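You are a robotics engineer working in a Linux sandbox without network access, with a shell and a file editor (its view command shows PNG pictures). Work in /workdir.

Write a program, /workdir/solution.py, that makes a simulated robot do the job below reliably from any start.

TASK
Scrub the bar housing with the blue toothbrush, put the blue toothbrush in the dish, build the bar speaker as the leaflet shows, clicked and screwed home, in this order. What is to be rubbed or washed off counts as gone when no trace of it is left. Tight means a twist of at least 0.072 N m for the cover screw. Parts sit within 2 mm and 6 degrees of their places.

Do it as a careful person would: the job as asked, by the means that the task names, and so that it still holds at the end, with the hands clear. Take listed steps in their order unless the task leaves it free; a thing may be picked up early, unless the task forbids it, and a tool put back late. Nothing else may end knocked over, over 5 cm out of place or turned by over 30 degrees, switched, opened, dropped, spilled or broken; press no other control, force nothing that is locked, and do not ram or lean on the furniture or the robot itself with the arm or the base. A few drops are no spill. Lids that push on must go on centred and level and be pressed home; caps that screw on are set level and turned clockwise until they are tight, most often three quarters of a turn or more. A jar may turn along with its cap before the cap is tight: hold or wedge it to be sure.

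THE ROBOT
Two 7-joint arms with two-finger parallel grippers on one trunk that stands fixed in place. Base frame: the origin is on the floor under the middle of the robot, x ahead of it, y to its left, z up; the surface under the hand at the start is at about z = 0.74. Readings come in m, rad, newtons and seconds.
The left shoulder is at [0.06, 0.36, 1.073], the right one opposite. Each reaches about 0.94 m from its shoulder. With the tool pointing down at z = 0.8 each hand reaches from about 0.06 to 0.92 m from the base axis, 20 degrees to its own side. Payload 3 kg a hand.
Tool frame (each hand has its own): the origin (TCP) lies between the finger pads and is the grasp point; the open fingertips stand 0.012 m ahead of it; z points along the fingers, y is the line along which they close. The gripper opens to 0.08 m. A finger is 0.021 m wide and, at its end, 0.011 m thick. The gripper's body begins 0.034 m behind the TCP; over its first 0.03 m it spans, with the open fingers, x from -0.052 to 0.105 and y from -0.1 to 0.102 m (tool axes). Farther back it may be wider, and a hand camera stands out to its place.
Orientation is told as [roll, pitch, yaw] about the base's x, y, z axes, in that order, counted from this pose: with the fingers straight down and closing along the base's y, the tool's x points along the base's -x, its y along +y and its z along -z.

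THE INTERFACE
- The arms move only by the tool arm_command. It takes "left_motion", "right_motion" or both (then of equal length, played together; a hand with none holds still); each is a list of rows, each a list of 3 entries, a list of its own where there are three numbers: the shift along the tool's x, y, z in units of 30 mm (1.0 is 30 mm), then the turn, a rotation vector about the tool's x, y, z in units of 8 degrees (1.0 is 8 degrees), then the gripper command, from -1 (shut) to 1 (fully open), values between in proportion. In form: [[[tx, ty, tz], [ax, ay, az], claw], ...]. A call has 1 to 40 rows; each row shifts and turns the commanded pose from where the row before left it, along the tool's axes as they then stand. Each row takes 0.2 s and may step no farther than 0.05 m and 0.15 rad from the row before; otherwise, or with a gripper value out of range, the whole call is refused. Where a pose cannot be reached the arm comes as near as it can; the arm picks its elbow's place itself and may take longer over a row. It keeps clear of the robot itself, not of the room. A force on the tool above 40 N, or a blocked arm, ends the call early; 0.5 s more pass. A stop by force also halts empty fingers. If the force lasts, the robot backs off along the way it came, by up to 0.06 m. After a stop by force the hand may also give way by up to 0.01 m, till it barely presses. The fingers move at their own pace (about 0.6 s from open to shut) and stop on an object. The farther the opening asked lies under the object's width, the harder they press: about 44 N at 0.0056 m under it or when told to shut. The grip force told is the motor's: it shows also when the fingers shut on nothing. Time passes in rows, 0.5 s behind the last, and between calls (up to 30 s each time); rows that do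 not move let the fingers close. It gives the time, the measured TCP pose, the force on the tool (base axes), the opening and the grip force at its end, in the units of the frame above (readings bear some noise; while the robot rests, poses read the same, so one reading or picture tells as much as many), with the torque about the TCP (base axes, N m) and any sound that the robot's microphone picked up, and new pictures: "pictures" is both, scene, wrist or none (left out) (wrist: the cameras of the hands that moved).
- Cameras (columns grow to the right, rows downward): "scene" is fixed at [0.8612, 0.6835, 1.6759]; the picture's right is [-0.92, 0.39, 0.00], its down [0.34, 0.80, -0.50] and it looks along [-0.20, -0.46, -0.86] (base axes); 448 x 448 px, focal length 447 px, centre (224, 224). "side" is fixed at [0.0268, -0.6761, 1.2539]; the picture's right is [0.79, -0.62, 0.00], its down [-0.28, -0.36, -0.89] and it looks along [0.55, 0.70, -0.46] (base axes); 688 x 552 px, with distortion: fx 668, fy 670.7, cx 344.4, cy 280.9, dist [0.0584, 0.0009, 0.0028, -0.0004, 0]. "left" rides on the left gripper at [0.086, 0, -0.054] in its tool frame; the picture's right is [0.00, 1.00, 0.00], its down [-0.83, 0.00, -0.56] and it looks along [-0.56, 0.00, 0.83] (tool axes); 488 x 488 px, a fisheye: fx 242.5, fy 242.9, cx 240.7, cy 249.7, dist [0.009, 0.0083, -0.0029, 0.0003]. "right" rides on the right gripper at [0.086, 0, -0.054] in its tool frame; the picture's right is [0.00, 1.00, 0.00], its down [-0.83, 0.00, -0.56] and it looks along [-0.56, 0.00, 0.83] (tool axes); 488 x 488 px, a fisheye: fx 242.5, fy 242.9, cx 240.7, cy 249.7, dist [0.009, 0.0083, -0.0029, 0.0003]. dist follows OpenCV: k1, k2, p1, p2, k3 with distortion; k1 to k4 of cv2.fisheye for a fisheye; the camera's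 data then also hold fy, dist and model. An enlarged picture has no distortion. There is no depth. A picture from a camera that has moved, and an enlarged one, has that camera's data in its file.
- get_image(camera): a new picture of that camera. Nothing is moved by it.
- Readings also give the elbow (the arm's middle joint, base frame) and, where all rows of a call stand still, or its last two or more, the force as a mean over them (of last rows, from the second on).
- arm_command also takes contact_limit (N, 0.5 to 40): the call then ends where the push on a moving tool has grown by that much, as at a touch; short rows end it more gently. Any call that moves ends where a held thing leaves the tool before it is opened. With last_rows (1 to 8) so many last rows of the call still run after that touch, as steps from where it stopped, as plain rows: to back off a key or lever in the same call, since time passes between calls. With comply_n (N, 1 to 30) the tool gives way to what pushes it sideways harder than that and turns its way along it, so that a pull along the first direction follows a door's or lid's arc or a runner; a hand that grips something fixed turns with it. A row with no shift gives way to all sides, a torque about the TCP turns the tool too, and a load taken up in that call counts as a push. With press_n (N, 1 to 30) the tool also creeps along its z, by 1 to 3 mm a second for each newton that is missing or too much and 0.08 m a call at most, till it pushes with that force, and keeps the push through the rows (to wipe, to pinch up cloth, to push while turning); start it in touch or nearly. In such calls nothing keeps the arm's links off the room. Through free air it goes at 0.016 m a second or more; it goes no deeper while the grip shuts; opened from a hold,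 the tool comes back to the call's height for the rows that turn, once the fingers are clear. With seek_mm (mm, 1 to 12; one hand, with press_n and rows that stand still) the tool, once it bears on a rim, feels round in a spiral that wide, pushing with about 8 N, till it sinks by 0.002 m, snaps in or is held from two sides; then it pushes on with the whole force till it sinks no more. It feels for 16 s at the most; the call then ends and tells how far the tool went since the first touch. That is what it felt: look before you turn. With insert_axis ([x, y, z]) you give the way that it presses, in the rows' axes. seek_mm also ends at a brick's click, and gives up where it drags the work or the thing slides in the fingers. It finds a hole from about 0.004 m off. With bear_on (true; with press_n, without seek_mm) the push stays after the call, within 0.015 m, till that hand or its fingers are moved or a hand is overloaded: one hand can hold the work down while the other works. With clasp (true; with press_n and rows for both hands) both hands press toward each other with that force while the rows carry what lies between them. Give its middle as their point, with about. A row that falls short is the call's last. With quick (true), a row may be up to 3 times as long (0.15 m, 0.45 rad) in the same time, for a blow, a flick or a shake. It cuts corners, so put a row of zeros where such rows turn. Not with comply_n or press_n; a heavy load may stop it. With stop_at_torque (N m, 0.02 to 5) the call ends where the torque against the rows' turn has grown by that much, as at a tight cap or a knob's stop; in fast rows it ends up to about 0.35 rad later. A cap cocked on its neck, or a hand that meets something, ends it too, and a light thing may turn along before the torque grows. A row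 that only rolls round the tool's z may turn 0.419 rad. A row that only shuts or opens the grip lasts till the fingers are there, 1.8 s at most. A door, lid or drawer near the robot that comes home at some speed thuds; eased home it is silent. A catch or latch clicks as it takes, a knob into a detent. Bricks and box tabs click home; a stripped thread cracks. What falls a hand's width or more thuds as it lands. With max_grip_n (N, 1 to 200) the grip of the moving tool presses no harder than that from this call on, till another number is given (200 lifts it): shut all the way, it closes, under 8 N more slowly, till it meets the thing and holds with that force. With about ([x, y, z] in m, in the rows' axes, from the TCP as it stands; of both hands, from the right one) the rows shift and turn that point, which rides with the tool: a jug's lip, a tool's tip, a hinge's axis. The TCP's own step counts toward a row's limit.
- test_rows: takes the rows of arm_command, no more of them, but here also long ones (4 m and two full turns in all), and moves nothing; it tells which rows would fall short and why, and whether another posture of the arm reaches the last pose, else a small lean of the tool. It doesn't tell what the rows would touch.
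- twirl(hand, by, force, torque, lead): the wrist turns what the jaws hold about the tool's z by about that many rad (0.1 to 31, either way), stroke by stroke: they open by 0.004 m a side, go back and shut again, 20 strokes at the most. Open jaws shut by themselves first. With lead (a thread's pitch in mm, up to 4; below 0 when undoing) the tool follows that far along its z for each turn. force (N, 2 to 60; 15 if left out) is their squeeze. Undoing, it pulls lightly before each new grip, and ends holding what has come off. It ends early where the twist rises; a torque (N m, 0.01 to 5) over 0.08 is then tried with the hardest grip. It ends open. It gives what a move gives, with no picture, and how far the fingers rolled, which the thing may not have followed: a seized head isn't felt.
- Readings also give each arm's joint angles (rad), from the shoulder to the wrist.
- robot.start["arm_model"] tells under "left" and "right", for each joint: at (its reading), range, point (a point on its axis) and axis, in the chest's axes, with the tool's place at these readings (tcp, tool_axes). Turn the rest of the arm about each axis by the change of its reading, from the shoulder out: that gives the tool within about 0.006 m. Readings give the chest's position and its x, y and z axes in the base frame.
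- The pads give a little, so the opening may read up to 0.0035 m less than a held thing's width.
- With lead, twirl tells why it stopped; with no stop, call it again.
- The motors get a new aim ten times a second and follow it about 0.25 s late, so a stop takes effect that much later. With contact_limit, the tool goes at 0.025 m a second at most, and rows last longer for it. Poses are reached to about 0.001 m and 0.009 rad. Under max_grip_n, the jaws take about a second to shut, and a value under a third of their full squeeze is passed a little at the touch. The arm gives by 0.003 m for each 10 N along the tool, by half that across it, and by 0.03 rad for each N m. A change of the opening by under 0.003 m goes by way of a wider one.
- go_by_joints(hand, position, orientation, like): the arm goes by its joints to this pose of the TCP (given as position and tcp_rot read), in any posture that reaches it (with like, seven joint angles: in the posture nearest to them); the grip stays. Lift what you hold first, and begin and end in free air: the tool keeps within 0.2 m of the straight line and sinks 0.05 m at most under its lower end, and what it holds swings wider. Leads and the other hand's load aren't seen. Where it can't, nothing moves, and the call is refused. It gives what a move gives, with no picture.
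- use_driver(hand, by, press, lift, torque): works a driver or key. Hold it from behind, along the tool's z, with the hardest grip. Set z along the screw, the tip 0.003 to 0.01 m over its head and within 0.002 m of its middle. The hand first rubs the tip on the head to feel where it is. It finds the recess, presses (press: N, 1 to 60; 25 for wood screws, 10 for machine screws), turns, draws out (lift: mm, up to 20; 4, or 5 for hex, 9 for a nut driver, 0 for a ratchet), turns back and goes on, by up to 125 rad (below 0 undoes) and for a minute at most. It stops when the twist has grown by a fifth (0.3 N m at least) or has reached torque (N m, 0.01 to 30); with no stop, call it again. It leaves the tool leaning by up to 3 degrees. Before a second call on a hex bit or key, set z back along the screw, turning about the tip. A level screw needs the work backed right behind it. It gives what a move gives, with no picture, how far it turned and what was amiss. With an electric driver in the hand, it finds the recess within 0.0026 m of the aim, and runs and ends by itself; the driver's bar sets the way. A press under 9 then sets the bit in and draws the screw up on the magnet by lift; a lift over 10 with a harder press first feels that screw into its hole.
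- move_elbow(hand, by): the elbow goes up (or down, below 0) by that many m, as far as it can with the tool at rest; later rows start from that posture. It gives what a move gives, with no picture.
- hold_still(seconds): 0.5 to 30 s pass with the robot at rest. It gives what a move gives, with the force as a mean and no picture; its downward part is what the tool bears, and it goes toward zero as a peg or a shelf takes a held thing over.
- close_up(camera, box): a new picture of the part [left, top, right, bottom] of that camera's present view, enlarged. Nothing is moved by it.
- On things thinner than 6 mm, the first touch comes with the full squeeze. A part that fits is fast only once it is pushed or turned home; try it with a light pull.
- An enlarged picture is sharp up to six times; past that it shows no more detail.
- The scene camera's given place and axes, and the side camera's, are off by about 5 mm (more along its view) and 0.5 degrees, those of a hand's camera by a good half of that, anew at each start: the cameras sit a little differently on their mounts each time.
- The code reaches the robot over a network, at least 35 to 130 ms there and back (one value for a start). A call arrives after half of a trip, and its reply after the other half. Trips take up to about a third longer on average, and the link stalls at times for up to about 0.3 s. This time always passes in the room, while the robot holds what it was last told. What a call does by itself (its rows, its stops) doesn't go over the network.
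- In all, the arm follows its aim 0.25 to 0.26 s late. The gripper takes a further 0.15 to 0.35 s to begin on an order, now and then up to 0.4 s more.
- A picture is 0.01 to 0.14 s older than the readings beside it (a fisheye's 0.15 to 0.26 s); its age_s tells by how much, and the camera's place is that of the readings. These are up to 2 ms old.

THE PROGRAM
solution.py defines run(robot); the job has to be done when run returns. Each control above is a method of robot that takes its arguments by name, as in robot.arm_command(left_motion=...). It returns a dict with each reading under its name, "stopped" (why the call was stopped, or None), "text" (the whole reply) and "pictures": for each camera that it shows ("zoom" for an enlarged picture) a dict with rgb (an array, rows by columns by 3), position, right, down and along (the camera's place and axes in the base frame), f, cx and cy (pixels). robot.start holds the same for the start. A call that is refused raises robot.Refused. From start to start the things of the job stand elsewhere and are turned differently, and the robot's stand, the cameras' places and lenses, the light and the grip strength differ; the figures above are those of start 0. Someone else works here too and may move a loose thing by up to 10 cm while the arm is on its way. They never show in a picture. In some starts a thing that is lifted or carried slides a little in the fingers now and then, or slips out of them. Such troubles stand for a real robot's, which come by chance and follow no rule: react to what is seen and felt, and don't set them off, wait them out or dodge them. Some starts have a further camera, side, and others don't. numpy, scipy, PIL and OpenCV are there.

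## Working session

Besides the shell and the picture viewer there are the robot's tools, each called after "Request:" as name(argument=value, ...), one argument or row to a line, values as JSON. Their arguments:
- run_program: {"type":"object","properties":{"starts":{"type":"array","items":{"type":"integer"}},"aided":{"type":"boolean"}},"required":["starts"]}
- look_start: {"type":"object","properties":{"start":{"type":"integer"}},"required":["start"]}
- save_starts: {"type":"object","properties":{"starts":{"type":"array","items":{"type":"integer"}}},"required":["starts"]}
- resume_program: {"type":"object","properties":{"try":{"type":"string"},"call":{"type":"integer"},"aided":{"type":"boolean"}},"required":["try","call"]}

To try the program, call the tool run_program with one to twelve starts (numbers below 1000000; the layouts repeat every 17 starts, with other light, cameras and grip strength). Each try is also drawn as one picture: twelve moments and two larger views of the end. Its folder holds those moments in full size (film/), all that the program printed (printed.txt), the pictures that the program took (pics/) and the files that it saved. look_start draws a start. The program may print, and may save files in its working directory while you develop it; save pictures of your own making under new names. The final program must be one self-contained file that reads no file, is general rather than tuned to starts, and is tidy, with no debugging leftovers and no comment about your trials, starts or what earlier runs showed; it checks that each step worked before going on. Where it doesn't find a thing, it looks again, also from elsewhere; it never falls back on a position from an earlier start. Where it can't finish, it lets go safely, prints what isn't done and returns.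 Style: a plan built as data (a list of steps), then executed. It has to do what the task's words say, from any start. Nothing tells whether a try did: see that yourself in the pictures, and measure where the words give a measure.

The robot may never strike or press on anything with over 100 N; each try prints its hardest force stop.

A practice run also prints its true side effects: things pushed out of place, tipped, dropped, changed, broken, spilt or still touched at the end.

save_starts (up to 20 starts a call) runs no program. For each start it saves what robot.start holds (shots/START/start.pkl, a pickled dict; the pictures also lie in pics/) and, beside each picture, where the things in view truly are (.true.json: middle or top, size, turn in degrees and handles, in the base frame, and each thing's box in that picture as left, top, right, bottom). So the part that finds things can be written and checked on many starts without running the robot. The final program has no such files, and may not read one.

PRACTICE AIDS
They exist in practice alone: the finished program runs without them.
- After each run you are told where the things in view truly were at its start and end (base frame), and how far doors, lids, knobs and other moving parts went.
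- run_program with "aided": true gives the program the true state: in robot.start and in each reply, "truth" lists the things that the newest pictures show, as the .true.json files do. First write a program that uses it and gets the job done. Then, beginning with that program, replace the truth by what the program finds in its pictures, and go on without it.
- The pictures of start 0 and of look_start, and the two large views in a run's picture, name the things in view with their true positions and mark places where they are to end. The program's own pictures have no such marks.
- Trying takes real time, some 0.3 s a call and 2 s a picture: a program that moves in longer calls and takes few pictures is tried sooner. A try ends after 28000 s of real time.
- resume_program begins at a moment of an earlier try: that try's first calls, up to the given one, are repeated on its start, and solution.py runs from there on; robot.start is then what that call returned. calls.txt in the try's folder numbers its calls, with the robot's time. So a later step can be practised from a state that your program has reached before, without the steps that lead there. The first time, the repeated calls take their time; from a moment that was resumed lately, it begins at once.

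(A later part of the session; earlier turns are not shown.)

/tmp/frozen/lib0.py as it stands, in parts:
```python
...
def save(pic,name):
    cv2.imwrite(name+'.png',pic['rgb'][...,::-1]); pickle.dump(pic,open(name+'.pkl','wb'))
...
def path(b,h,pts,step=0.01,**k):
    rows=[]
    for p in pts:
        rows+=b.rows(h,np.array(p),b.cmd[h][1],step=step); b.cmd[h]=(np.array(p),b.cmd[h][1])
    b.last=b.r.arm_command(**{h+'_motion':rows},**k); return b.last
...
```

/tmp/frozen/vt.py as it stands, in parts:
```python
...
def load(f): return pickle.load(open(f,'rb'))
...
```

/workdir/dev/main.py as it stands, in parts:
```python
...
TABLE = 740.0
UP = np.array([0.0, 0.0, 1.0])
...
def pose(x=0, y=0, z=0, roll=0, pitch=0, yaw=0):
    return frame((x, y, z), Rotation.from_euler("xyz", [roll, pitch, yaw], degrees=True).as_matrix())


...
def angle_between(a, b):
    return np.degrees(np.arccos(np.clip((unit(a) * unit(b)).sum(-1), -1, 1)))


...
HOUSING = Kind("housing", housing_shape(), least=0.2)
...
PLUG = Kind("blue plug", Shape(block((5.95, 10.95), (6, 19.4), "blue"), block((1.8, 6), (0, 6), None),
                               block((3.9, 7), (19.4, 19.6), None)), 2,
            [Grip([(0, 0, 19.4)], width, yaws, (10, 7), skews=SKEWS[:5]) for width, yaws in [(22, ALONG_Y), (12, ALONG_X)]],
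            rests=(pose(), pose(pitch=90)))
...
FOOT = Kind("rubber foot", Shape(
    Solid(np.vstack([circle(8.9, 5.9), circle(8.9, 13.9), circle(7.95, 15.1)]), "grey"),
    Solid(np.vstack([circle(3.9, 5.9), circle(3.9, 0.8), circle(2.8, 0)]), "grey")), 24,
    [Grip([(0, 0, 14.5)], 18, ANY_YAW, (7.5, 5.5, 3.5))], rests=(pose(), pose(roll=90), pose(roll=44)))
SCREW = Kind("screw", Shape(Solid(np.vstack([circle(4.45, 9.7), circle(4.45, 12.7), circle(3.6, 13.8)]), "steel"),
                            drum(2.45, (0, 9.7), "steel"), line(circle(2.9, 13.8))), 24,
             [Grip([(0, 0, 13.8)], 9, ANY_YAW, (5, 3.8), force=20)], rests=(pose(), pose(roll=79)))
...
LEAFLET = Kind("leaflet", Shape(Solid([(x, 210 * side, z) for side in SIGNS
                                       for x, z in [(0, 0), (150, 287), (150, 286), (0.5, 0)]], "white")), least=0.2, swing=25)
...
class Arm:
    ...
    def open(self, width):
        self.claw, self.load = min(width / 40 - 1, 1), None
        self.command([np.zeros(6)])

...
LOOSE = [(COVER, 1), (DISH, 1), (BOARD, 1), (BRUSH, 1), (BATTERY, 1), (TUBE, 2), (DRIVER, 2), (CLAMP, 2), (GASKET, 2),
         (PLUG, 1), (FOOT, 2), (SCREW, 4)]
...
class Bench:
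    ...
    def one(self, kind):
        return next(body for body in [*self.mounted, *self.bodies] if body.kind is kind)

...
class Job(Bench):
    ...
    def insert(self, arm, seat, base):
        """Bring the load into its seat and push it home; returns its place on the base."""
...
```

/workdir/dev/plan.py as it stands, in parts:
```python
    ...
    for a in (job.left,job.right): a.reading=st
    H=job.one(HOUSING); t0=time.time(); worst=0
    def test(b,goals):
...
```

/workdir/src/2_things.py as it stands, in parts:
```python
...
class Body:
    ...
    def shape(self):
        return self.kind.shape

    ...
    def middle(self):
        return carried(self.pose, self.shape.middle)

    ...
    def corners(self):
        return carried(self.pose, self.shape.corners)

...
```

```bash
cd /workdir; export OMP_NUM_THREADS=1; cat > /tmp/s4.py <<'E'
import sys; sys.path.insert(0,'/workdir/dev')
import wrap; from wrap import *
import vt,warnings; warnings.simplefilter('ignore')
ims=[]
for s in range(17):
    try: job,truth=pickle.load(open(f'/tmp/lay/{s}.pkl','rb'))
    except Exception as e: print(s,e); continue
    H=job.one(HOUSING).pose[:2,3]
    f=lambda b:'(%.0f,%.0f%s%s)'%(*(b.middle[:2]-H),' z%.0f'%(b.corners[:,2].min()-TABLE) if b.corners[:,2].min()>TABLE+1.5 else '',' t%.0f'%angle_between(b.pose[:3,2],UP) if b.pose[2,2]<.99 else '')
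    print(s,H[0].round(),'leaf',f(job.one(LEAFLET)),*[k.name[-5:]+''.join(f(b) for b in job.bodies if b.kind is k) for k in (PLUG,FOOT,SCREW)])
    for t in truth:
        k=[k for k,_ in LOOSE if k.name.split()[-1]==t['name'].split()[-1]]
        if k and min([norm(b.middle[:2]-np.array(t['centre'][:2])*1000) for b in job.bodies if b.kind is k[0]] or [99])>14: print('    not found',t['name'],(np.array(t['centre'][:2])*1000-H).round())
E
python3 /tmp/s4.py; sed -i "s/    H=job.one(HOUSING); t0=time.time(); worst=0/    H=job.one(HOUSING); t0=time.time(); worst=0; job.one(BRUSH).pose=pose(*(H.pose[:2,3]+(245,159)),TABLE+9.5)/" dev/plan.py; (C=12 timeout 500 python3 dev/plan.py 0 1 2 3 4 5 6 7 8 > /tmp/p1.txt 2>&1 &) ; C=12 timeout 500 python3 dev/plan.py 9 10 11 12 13 14 15 16 > /tmp/p2.txt 2>&1; sleep 25; cat /tmp/p1.txt /tmp/p2.txt | grep -v "toothbrush\|dish\|Gimbal"
```

```text
0 515.0 leaf (412,5)  plug(97,-230)  foot(-36,-445)(11,-431) screw(13,-479)(-8,-280)(156,-199)(4,-386 z7)
1 415.0 leaf (440,8)  plug(48,-372)  foot(174,-476)(20,-465) screw(64,-474)(145,-212)(145,-306)(-45,-246)
2 565.0 leaf (412,-23)  plug(21,-256)  foot(44,-448)(2,-534) screw(80,-482)(321,-440)(-78,-346)(315,-441 z8)
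3 565.0 leaf (415,-83)  plug(21,-298)  foot(72,-349)(21,-252) screw(30,-408)(142,-512)(-74,-393)(28,-333)
4 415.0 leaf (416,-32)  plug(137,-426)  foot(-87,-248)(30,-491) screw(87,-466)(62,-258)(163,-523)(-77,-328 z6)
5 515.0 leaf (429,9)  plug(103,-329 z9)  foot(291,-401)(64,-256) screw(14,-381)(-83,-193)(-83,-237)(241,-464)
6 415.0 leaf (395,-72)  plug(-82,-69 t90)  foot(-63,-432)(151,-372) screw(25,-263)(195,-470)(143,-551)(-92,-33)
7 515.0 leaf (399,84)  plug(-107,-192)  foot(-43,-483)(4,-394 z7) screw(144,-498)(-73,-176)(41,-330)
8 415.0 leaf (413,14)  plug  foot(7,-352)(48,-242) screw(38,-399)(35,-427)(-88,-249)(34,-317)
9 515.0 leaf (446,25)  plug(215,-230)  foot(73,-323)(124,-234) screw(35,-437)(58,-281)(163,-471)(-85,-311)
10 415.0 leaf (421,12)  plug(124,-480)  foot(-6,-256)(22,-324) screw(46,-389 z8)(-48,-246)(115,-516)
11 615.0 leaf (411,84)  plug(272,-300)  foot(-78,-478)(37,-457) screw(19,-397)(86,-427)(68,-367)(39,-365)
12 465.0 leaf (417,21)  plug(65,-434)  foot(61,-365)(-34,-240 t90) screw(-3,-430)(-77,-272)(334,-227 t79)(-82,-312)
13 565.0 leaf (435,13)  plug(-29,-471)  foot(83,-524)(118,-238 t44) screw(154,-243)(85,-187)
14 565.0 leaf (414,10)  plug(28,-268)  foot(-83,-287)(11,-364) screw(95,-463)(70,-289)
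15 565.0 leaf (423,-42)  plug(-25,-451)  foot(-15,-502)(-75,-270) screw(87,-460)(33,-474)(157,-495)
16 465.0 leaf (404,-43)  plug(-48,-501)  foot(-85,-459)(75,-316) screw(34,-282)(15,-345 z2)(-80,-318)
0 battery [  41. -312.    4.  -14.   -0.   72.] right [16.  0. 23.  0. -0.  0.] open 32 cost 11.4 tool [-14.  -0.  72.] 25.1s
0 clamp [368. 307.  -0.   0.   0. 140.] left [  2. -17.  29.  10.  10.  90.] open 26 cost 19.9 tool [  10.   10. -130.] 3.1s
0 driver at [553.5 251. ] cost 2.5 [0. 0. 0.]
0 done 57s
1 battery [  20. -302.    8.   -0.   -0.  112.] right [16.  0. 23.  0. -0.  0.] open 32 cost 10.2 tool [ -0.  -0. 112.] 42.1s
1 screw [ 145. -306.    0.    0.    0.    0.] right [ -6.   0.  21.   0.  51. 180.] open 19 cost 24.1 tool [ -0.  51. 180.] 7.4s
1 done 70s
2 battery [  38. -354.   -0.   -0.    0.  139.] right [  0.   0.  23.   0.  -0. -90.] open 74 cost 10.0 tool [-0. -0. 49.] 27.3s
2 screw [ 321. -440.   -0.    0.   -0.   -0.] right [ -6.  -3.  20.   5. -20.  15.] open 19 cost 21.2 tool [  5. -20.  15.] 3.5s
2 screw [ 315. -441.    8.   -0.    0.   -0.] right [  3.  -0.  24.   5. -20.  15.] open 19 cost 23.9 tool [  5. -20.  15.] 5.1s
2 done 50s
3 battery [ 316. -384.   -0.    0.   -0.    3.] NONE 11.1s
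    aside [  17. -548.] none 10.2s
3 done 37s
4 battery [  42. -417.    8.   -0.   -0.   29.] right [16.  0. 23.  0. -0.  0.] open 32 cost 10.3 tool [-0. -0. 29.] 19.1s
4 blue plug [ 138. -426.    2.   -6.    5.  149.] right [   3.    1.   24.    0.  -20. -156.] open 46 cost 12.8 tool [  4. -27.  -8.] 2.1s
4 done 37s
5 battery [  38. -461.   -0.    0.    0.   43.] right [16.  0. 23.  0. -0.  0.] open 32 cost 10.2 tool [ 0.  0. 43.] 18.9s
5 rubber foot [ 291. -401.    0.   -0.   -0.    0.] right [  5.  -3.  22.   0. -10. 150.] open 28 cost 14.8 tool [ -0. -10. 150.] 5.2s
5 screw [ 241. -464.   -0.    0.   -0.   -0.] right [  0.   3.  24.   0. -20.  90.] open 19 cost 14.4 tool [ -0. -20.  90.] 12.6s
5 driver at [553.5 251. ] cost 2.4 [0. 0. 0.]
5 done 52s
6 battery [  34. -481.   10.   -0.    0.  160.] right [-16.  -0.  23.   0.  -0. 180.] open 32 cost 10.3 tool [  0.  -0. -20.] 29.7s
6 blue plug [ -79.  -78.    6.  143.   90. -113.] NONE 0.7s
    aside [  11. -546.] none 0.6s
6 rubber foot [ 151. -372.   -0.    0.   -0.   -0.] right [ -4.   0.  22.   0. -20.   0.] open 28 cost 13.7 tool [  0. -20.  -0.] 2.7s
6 done 51s
7 battery [  34. -273.   -0.   -0.    0.   12.] right [16.  0. 23.  0. -0.  0.] open 32 cost 10.3 tool [-0.  0. 12.] 18.8s
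7 no screw
7 driver at [553.5 251. ] cost 2.5 [0. 0. 0.]
7 done 33s
9 battery [  33. -534.   -0.    0.   -0.  133.] right [  0.   0.  23.   0.  -0. -90.] open 74 cost 10.1 tool [ 0.  0. 43.] 48.0s
9 blue plug [ 215. -230.    0.    0.    0.   82.] left [   9.    3.   20.    5.  -30. -168.] open 38 cost 35.4 tool [  5. -30. -85.] 6.2s
9 rubber foot [ 124. -234.   -0.    0.    0.    0.] right [ -2.   7.  21.   0.  20. 105.] open 28 cost 8.6 tool [  0.  20. 105.] 6.4s
9 screw [ 163. -471.   -0.    0.   -0.   -0.] right [ -2.  -7.  20.   0. -20.  75.] open 19 cost 7.0 tool [ -0. -20.  75.] 4.8s
9 driver at [553.5 251. ] cost 2.5 [0. 0. 0.]
9 done 89s
10 battery [ -38. -472.   -0.    0.   -0.  167.] right [-16.  -0.  23.   0.  -0. 180.] open 32 cost 10.3 tool [ -0.   0. -13.] 31.3s
10 no screw
10 done 51s
11 battery [  26. -265.   -0.   -0.    0.  107.] right [16.  0. 23.  0. -0.  0.] open 32 cost 10.3 tool [ -0.   0. 107.] 22.0s
11 blue plug [ 272. -300.   -0.   -0.    0.   27.] NONE 2.3s
    aside [ -37. -544.] none 2.2s
11 bass tube [288. 444.   0.   0.   0.   0.] left [ -6.   0.  33.   0. -20.   0.] open 33 cost 11.4 tool [  0. -20.  -0.] 5.2s
11 screw [  39. -365.    0.    0.    0.    0.] right [  1.  -4.  23.   0.  10. 105.] open 19 cost 8.8 tool [  0.  10. 105.] 10.7s
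11 driver at [653.5 201. ] cost 11.1 [ 2.8 -2.8 -0.1]
11 done 55s
12 battery [  32. -297.    3.   -4.    1.  117.] right [16.  0. 23.  0. -0.  0.] open 32 cost 10.5 tool [ -4.   1. 117.] 27.8s
12 main board [ 230. -472.    0.   -0.   -0.   69.] right [-12.  10.  22.   0. -20.   0.] open 30 cost 12.1 tool [ -0. -20.  69.] 1.6s
12 screw [ 340. -224.    3.   79.   -0.  -62.] NONE 1.5s
    aside [  11. -546.] none 1.3s
12 done 49s
13 battery [ 186. -516.    2.   -7.    0.   67.] right [-16.   0.  23.   0.  -0.   0.] open 32 cost 10.8 tool [-7.  0. 67.] 18.5s
13 rubber foot [ 118. -243.    2.   44.   -0.  177.] right [ -1.   5.  22.   0. -10. -75.] open 28 cost 16.1 tool [ 12.  32. 104.] 1.7s
13 screw [ 154. -243.   -0.   -0.   -0.   -0.] right [ -7.   0.  20.   0.  20. 180.] open 19 cost 12.5 tool [   0.   20. -180.] 2.4s
13 no screw
13 no screw
13 done 35s
14 battery [   7. -547.    2.    2.    0.  166.] right [-16.  -0.  23.   0.  -0. 180.] open 32 cost 10.3 tool [ -2.  -0. -14.] 26.9s
14 no screw
14 no screw
14 done 40s
15 battery [-101.  -79.   -0.   -0.    0.   86.] right [16.  0. 23.  0. -0.  0.] open 32 cost 10.3 tool [-0.  0. 86.] 10.7s
15 main board [ 140. -278.    9.   -0.   -0. -175.] right [-2. 10. 19.  0. 51.  0.] open 30 cost 26.1 tool [  -0.   51. -175.] 0.9s
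15 no screw
15 done 26s
16 battery [ 202. -506.    2.   -8.    1.   11.] right [ -0.  -2.  23.   0. -10.  90.] open 74 cost 13.1 tool [  1.  -2. 101.] 6.2s
16 no screw
16 done 21s
```

```bash
cd /workdir; cat > solution.py <<'E'
import numpy as np, pickle
from PIL import Image
def run(robot):
    H=[t for t in robot.start['truth'] if t['name']=='bar housing'][0]['centre']
    p=robot.start['pictures']['scene']; ims=[]; out=[]
    for dx,dy in [(.26,-.33),(.05,-.4),(-.03,-.12)]:
        d=np.array([H[0]+dx,H[1]+dy,.75])-np.array(p['position'])
        u=p['cx']+p['f']*d@p['right']/(d@p['along']); v=p['cy']+p['f']*d@p['down']/(d@p['along'])
        u,v=int(np.clip(u,45,403)),int(np.clip(v,45,403))
        z=robot.close_up(camera='scene',box=[u-45,v-45,u+45,v+45])['pictures']['zoom']; ims.append(z['rgb']); out.append(z)
    pickle.dump((H,out),open('scene.pkl','wb'))
    Image.fromarray(np.hstack(ims)).save('scene3.png'); print(p['position'])
E
```

```text
(no output)
```

Request:
run_program(
  starts=[14,16,11,6],
  aided=true,
)

```text
start 14: the program ran to its end; ended at 0 s after 3 calls; force stops 0; side effects: none; picture: runs/046_start14/film.png
truly, at the start (base frame, m): blue toothbrush middle [0.81, 0.129, 0.758], turned -90.0 degrees; bar housing middle [0.565, -0.03, 0.764], turned -90.0 degrees; bar dish top [0.825, -0.115, 0.744], turned -90.0 degrees; bar cover middle [0.701, -0.004, 0.754], turned -94.0 degrees; driver gasket middle [0.53, 0.361, 0.752], turned -90.0 degrees; bar driver middle [0.677, 0.423, 0.753], turned -138.0 degrees; bass tube middle [0.84, 0.311, 0.755], turned 23.0 degrees; driver gasket middle [0.533, 0.271, 0.752], turned -92.0 degrees; bar driver middle [0.861, 0.397, 0.753], turned -109.0 degrees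; bass tube middle [0.586, 0.21, 0.755], turned 83.0 degrees; bar battery middle [0.57, -0.578, 0.749], turned -105.0 degrees; main board middle [0.558, -0.498, 0.747], turned -76.0 degrees; driver clamp middle [0.669, 0.301, 0.751], turned -39.0 degrees; rubber foot middle [0.574, -0.394, 0.747], turned 78.0 degrees; driver clamp middle [0.565, 0.441, 0.751], turned -179.0 degrees; rubber foot middle [0.48, -0.318, 0.747], turned -157.0 degrees
truly, at the end (base frame, m): blue toothbrush middle [0.81, 0.129, 0.758], turned -90.0 degrees; bar housing middle [0.565, -0.03, 0.764], turned -90.0 degrees; bar dish top [0.825, -0.115, 0.744], turned -90.0 degrees; bar cover middle [0.701, -0.004, 0.754], turned -94.0 degrees; driver gasket middle [0.53, 0.361, 0.752], turned -90.0 degrees; bar driver middle [0.677, 0.423, 0.753], turned -138.0 degrees; bass tube middle [0.84, 0.311, 0.755], turned 23.0 degrees; driver gasket middle [0.533, 0.271, 0.752], turned -92.0 degrees; bar driver middle [0.861, 0.397, 0.753], turned -109.0 degrees; bass tube middle [0.586, 0.21, 0.755], turned 83.0 degrees; bar battery middle [0.57, -0.578, 0.749], turned -105.0 degrees; main board middle [0.558, -0.498, 0.747], turned -76.0 degrees; driver clamp middle [0.669, 0.301, 0.751], turned -39.0 degrees; rubber foot middle [0.574, -0.394, 0.747], turned 78.0 degrees; driver clamp middle [0.565, 0.441, 0.751], turned -179.0 degrees; rubber foot middle [0.48, -0.318, 0.747], turned -157.0 degrees
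[ 0.8936 -1.2002  1.6299]

start 16: the program ran to its end; ended at 0 s after 3 calls; force stops 0; side effects: none; picture: runs/046_start16/film.png
truly, at the start (base frame, m): blue toothbrush middle [0.71, 0.229, 0.758], turned -90.0 degrees; bar housing middle [0.465, 0.07, 0.764], turned -90.0 degrees; bar dish top [0.725, -0.015, 0.744], turned -90.0 degrees; bar cover middle [0.601, 0.067, 0.754], turned -93.0 degrees; driver gasket middle [0.439, 0.462, 0.752], turned -90.0 degrees; bar driver middle [0.609, 0.549, 0.753], turned 141.0 degrees; bass tube middle [0.365, 0.456, 0.755], turned -150.0 degrees; driver gasket middle [0.422, 0.367, 0.752], turned -91.0 degrees; bar driver middle [0.523, 0.357, 0.753], turned 90.0 degrees; bass tube middle [0.588, 0.463, 0.755], turned -162.0 degrees; bar battery middle [0.668, -0.436, 0.749], turned 102.0 degrees; main board middle [0.472, -0.408, 0.747], turned 87.0 degrees; driver clamp middle [0.753, 0.281, 0.751], turned -79.0 degrees; rubber foot middle [0.541, -0.247, 0.747], turned -168.0 degrees; driver clamp middle [0.625, 0.386, 0.751], turned 47.0 degrees; rubber foot middle [0.381, -0.39, 0.747], turned -149.0 degrees
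truly, at the end (base frame, m): blue toothbrush middle [0.71, 0.229, 0.758], turned -90.0 degrees; bar housing middle [0.465, 0.07, 0.764], turned -90.0 degrees; bar dish top [0.725, -0.015, 0.744], turned -90.0 degrees; bar cover middle [0.601, 0.067, 0.754], turned -93.0 degrees; driver gasket middle [0.439, 0.462, 0.752], turned -90.0 degrees; bar driver middle [0.609, 0.549, 0.753], turned 141.0 degrees; bass tube middle [0.365, 0.456, 0.755], turned -150.0 degrees; driver gasket middle [0.422, 0.367, 0.752], turned -91.0 degrees; bar driver middle [0.523, 0.357, 0.753], turned 90.0 degrees; bass tube middle [0.588, 0.463, 0.755], turned -162.0 degrees; bar battery middle [0.668, -0.436, 0.749], turned 102.0 degrees; main board middle [0.472, -0.408, 0.747], turned 87.0 degrees; driver clamp middle [0.753, 0.281, 0.751], turned -79.0 degrees; rubber foot middle [0.541, -0.247, 0.747], turned -168.0 degrees; driver clamp middle [0.625, 0.386, 0.751], turned 47.0 degrees; rubber foot middle [0.381, -0.39, 0.747], turned -149.0 degrees
[0.1452 0.8409 1.4986]

start 11: the program ran to its end; ended at 0 s after 3 calls; force stops 0; side effects: none; picture: runs/046_start11/film.png
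truly, at the start (base frame, m): blue toothbrush middle [0.86, 0.179, 0.758], turned -90.0 degrees; bar housing middle [0.615, 0.02, 0.764], turned -90.0 degrees; bar dish top [0.875, -0.065, 0.744], turned -90.0 degrees; bar cover middle [0.749, 0.002, 0.754], turned -88.0 degrees; driver gasket middle [0.579, 0.411, 0.752], turned -86.0 degrees; bar driver middle [0.829, 0.343, 0.753], turned -18.0 degrees; bass tube middle [0.767, 0.447, 0.755], turned 117.0 degrees; driver gasket middle [0.578, 0.317, 0.752], turned -97.0 degrees; bar driver middle [0.7, 0.373, 0.753], turned 128.0 degrees; bass tube middle [0.906, 0.464, 0.755], turned -124.0 degrees; bar battery middle [0.642, -0.25, 0.749], turned -163.0 degrees; main board middle [0.556, -0.268, 0.755], turned 15.0 degrees; driver clamp middle [0.821, 0.491, 0.751], turned -101.0 degrees; rubber foot middle [0.537, -0.462, 0.747], turned 95.0 degrees; driver clamp middle [0.663, 0.489, 0.751], turned 52.0 degrees; rubber foot middle [0.653, -0.442, 0.747], turned 40.0 degrees
truly, at the end (base frame, m): blue toothbrush middle [0.86, 0.179, 0.758], turned -90.0 degrees; bar housing middle [0.615, 0.02, 0.764], turned -90.0 degrees; bar dish top [0.875, -0.065, 0.744], turned -90.0 degrees; bar cover middle [0.749, 0.002, 0.754], turned -88.0 degrees; driver gasket middle [0.579, 0.411, 0.752], turned -86.0 degrees; bar driver middle [0.829, 0.343, 0.753], turned -18.0 degrees; bass tube middle [0.767, 0.447, 0.755], turned 117.0 degrees; driver gasket middle [0.578, 0.317, 0.752], turned -97.0 degrees; bar driver middle [0.7, 0.373, 0.753], turned 128.0 degrees; bass tube middle [0.906, 0.464, 0.755], turned -124.0 degrees; bar battery middle [0.642, -0.25, 0.749], turned -163.0 degrees; main board middle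 [0.556, -0.268, 0.755], turned 15.0 degrees; driver clamp middle [0.821, 0.491, 0.751], turned -101.0 degrees; rubber foot middle [0.537, -0.462, 0.747], turned 95.0 degrees; driver clamp middle [0.663, 0.489, 0.751], turned 52.0 degrees; rubber foot middle [0.653, -0.442, 0.747], turned 40.0 degrees
[ 0.9388 -0.554   1.6788]

start 6: the program ran to its end; ended at 0 s after 3 calls; force stops 0; side effects: none; picture: runs/046_start6/film.png
truly, at the start (base frame, m): blue toothbrush middle [0.66, 0.229, 0.758], turned -90.0 degrees; bar housing middle [0.415, 0.07, 0.764], turned -90.0 degrees; bar dish top [0.675, -0.015, 0.744], turned -90.0 degrees; bar cover middle [0.548, 0.06, 0.754], turned -85.0 degrees; driver gasket middle [0.383, 0.466, 0.752], turned -88.0 degrees; bar driver middle [0.771, 0.37, 0.753], turned 33.0 degrees; bass tube middle [0.655, 0.531, 0.755], turned -2.0 degrees; driver gasket middle [0.38, 0.369, 0.752], turned -90.0 degrees; bar driver middle [0.579, 0.519, 0.753], turned -99.0 degrees; bass tube middle [0.476, 0.498, 0.755], turned 105.0 degrees; bar battery middle [0.446, -0.41, 0.749], turned -110.0 degrees; main board middle [0.42, -0.282, 0.747], turned 140.0 degrees; driver clamp middle [0.546, 0.399, 0.751], turned 80.0 degrees; rubber foot middle [0.567, -0.303, 0.747], turned -57.0 degrees; driver clamp middle [0.621, 0.443, 0.751], turned -22.0 degrees; rubber foot middle [0.351, -0.363, 0.747], turned -53.0 degrees
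truly, at the end (base frame, m): blue toothbrush middle [0.66, 0.229, 0.758], turned -90.0 degrees; bar housing middle [0.415, 0.07, 0.764], turned -90.0 degrees; bar dish top [0.675, -0.015, 0.744], turned -90.0 degrees; bar cover middle [0.548, 0.06, 0.754], turned -85.0 degrees; driver gasket middle [0.383, 0.466, 0.752], turned -88.0 degrees; bar driver middle [0.771, 0.37, 0.753], turned 33.0 degrees; bass tube middle [0.655, 0.531, 0.755], turned -2.0 degrees; driver gasket middle [0.38, 0.369, 0.752], turned -90.0 degrees; bar driver middle [0.579, 0.519, 0.753], turned -99.0 degrees; bass tube middle [0.476, 0.498, 0.755], turned 105.0 degrees; bar battery middle [0.446, -0.41, 0.749], turned -110.0 degrees; main board middle [0.42, -0.282, 0.747], turned 140.0 degrees; driver clamp middle [0.546, 0.399, 0.751], turned 80.0 degrees; rubber foot middle [0.567, -0.303, 0.747], turned -57.0 degrees; driver clamp middle [0.621, 0.443, 0.751], turned -22.0 degrees; rubber foot middle [0.351, -0.363, 0.747], turned -53.0 degrees
[-0.0085 -0.9938  1.5573]
```

```bash
cd /workdir; python3 -c "
import cv2,numpy as np
ims=[cv2.imread(f'runs/046_start{s}/scene3.png') for s in (14,16,11,6)]
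print([i.shape for i in ims]); cv2.imwrite('/tmp/a.png',np.vstack([cv2.resize(i,(1500,500)) for i in ims]))"
```

```text
[(448, 1344, 3), (448, 1344, 3), (448, 1344, 3), (448, 1344, 3)]
```

View /tmp/a.png

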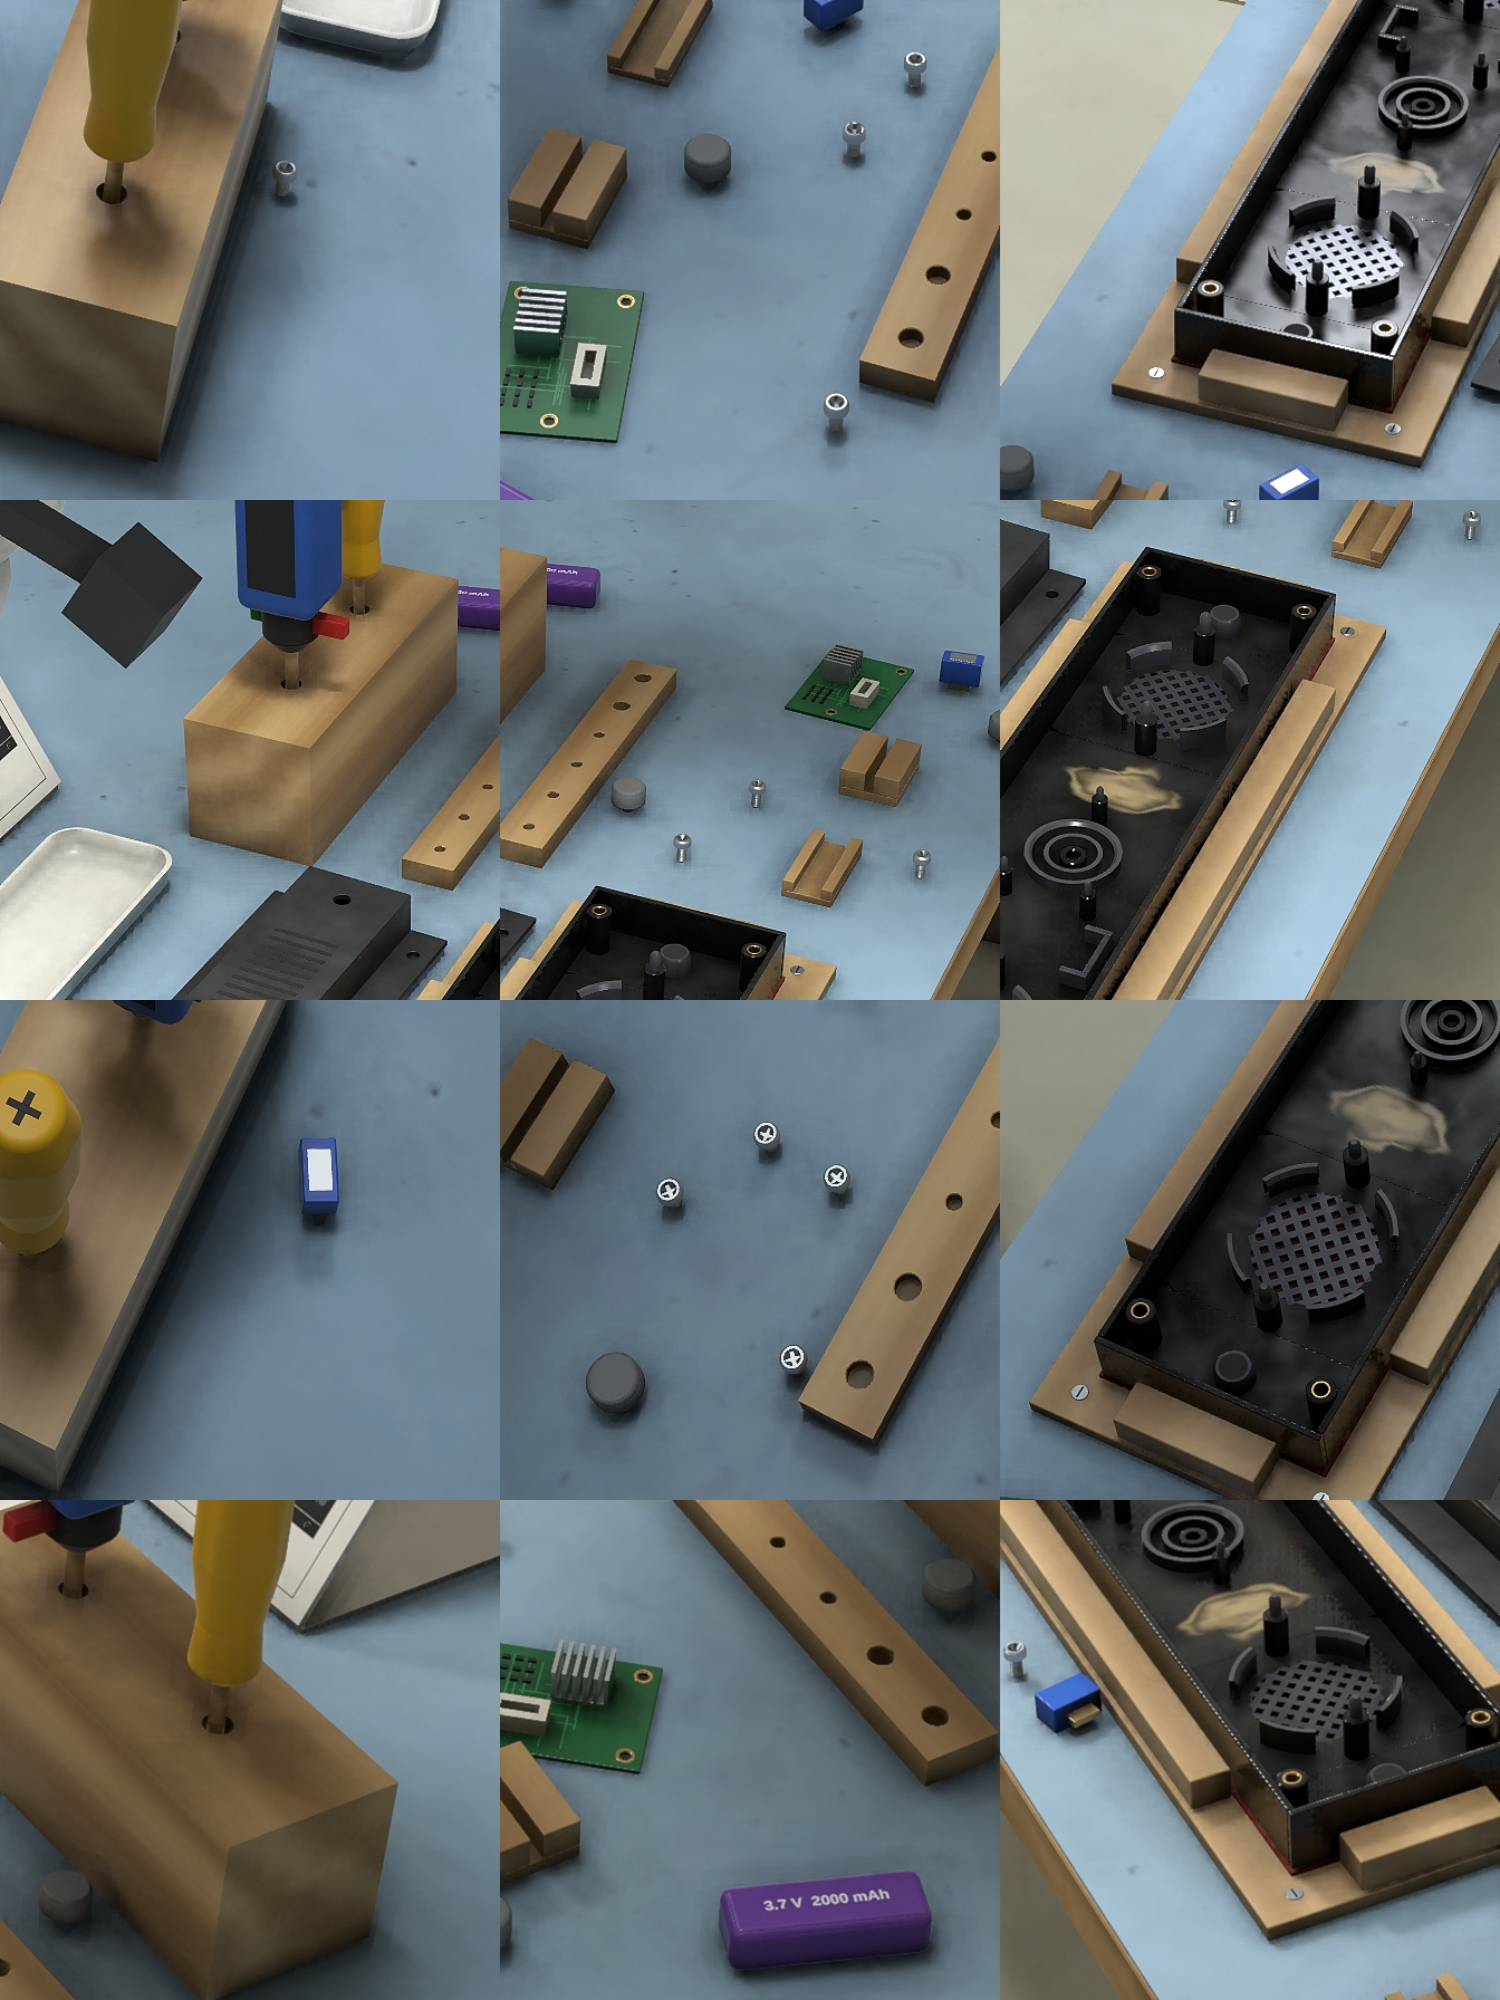

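```bash
cd /workdir; export OMP_NUM_THREADS=1; cat > /tmp/a1.py <<'E'
import sys; sys.path.insert(0,'/workdir/dev')
import wrap; from wrap import *
import vt
class Fake:
    def __init__(s,n): s.start=pickle.load(open(f'/workdir/shots/{n}/start.pkl','rb'))
for s in range(17):
    r=Fake(s); print(s,*[(c,np.round(p['position'],2).tolist(),p['rgb'].shape[:2]) for c,p in r.start['pictures'].items() if c in('scene','side')])
print(r.start['arm_model'])
E
python3 /tmp/a1.py; ls shots | head -30
```

```text
0 ('scene', [0.86, 0.68, 1.68], (448, 448)) ('side', [0.03, -0.68, 1.25], (552, 688))
1 ('scene', [0.17, -0.68, 1.53], (448, 448)) ('side', [-0.05, 0.93, 1.12], (552, 688))
2 ('scene', [0.85, -0.73, 1.61], (448, 448)) ('side', [0.27, -0.91, 1.3], (552, 688))
3 ('scene', [0.7, 0.62, 1.68], (448, 448)) ('side', [0.2, -0.87, 1.29], (552, 688))
4 ('scene', [0.17, 1.06, 1.75], (448, 448)) ('side', [0.1, -0.89, 1.19], (552, 688))
5 ('scene', [0.12, 0.78, 1.47], (448, 448)) ('side', [-0.23, 1.59, 1.3], (552, 688))
6 ('scene', [-0.01, -0.99, 1.56], (448, 448)) ('side', [0.1, 0.93, 1.14], (552, 688))
7 ('scene', [0.28, -0.89, 1.15], (448, 448)) ('side', [0.12, 0.89, 1.32], (552, 688))
8 ('scene', [0.12, -0.77, 1.41], (448, 448)) ('side', [0.24, 1.01, 1.13], (552, 688))
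9 ('scene', [0.95, 0.65, 1.67], (448, 448)) ('side', [0.2, 0.91, 1.34], (552, 688))
10 ('scene', [0.19, -0.88, 1.07], (448, 448)) ('side', [-0.01, 0.94, 1.07], (552, 688))
11 ('scene', [0.94, -0.55, 1.68], (448, 448)) ('side', [0.04, -0.69, 1.31], (552, 688))
12 ('scene', [0.04, 0.99, 1.74], (448, 448)) ('side', [0.38, -0.93, 1.24], (552, 688))
13 ('scene', [0.03, 0.67, 1.41], (448, 448)) ('side', [0.26, -0.95, 1.16], (552, 688))
14 ('scene', [0.89, -1.2, 1.63], (448, 448)) ('side', [0.12, -0.93, 1.17], (552, 688))
15 ('scene', [0.8, -0.87, 1.96], (448, 448)) ('side', [0.32, -0.92, 1.2], (552, 688))
16 ('scene', [0.15, 0.84, 1.5], (448, 448)) ('side', [0.12, -0.85, 1.17], (552, 688))
{'left': {'at': [0.07662, -0.05655, 0.12252, 2.14257, 0.00803, 1.05523, 0.19495], 'range': [[-2.86234, 2.86234], [-1.72788, 1.72788], [-2.86234, 2.86234], [0.10472, 3.03687], [-2.86234, 2.86234], [-0.57596, 3.12414], [-3.64774, 2.07694]], 'point': [[0.06, 0.36, 0.0], [0.06, 0.36, 0.0], [0.0422, 0.3614, 0.3155], [0.1229, 0.345, 0.3201], [0.4904, 0.2717, 0.2026], [0.4904, 0.2717, 0.2026], [0.5767, 0.2547, 0.0955]], 'axis': [[0.0, 0.0, -1.0], [0.0766, 0.9971, 0.0], [0.0564, -0.0043, -0.9984], [0.1977, 0.9802, 0.0069], [-0.8535, 0.1687, 0.4931], [0.1939, 0.981, 0.0], [0.0001, 0.0, 1.0]], 'slides': [False, False, False, False, False, False, False], 'tcp': [0.5767, 0.2547, -0.0045], 'tool_axes': [[-1.0, 0.0002, 0.0001], [0.0002, 1.0, 0.0], [-0.0001, 0.0, -1.0]]}, 'right': {'at': [0.16424, -0.1309, 0.09861, 2.24118, 0.01501, 1.03079, 0.25464], 'range': [[-2.86234, 2.86234], [-1.72788, 1.72788], [-2.86234, 2.86234], [0.10472, 3.03687], [-2.86234, 2.86234], [-0.57596, 3.12414], [-3.64774, 2.07694]], 'point': [[0.06, -0.36, 0.0], [0.06, -0.36, 0.0], [0.0193, -0.3667, 0.3133], [0.0983, -0.3454, 0.324],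 [0.4578, -0.2507, 0.1973], [0.4578, -0.2507, 0.1973], [0.5429, -0.2285, 0.0903]], 'axis': [[0.0, 0.0, 1.0], [-0.1636, 0.9865, 0.0], [-0.1287, -0.0213, 0.9915], [-0.2591, 0.9658, -0.0128], [0.8301, 0.2159, -0.5142], [-0.2517, 0.9678, 0.0], [0.0, 0.0, -1.0]], 'slides': [False, False, False, False, False, False, False], 'tcp': [0.5429, -0.2285, -0.0097], 'tool_axes': [[-1.0, 0.0003, 0.0], [0.0003, 1.0, 0.0], [0.0, 0.0, -1.0]]}}
0
1
10
11
12
13
14
15
16
2
3
4
5
6
7
8
9
```

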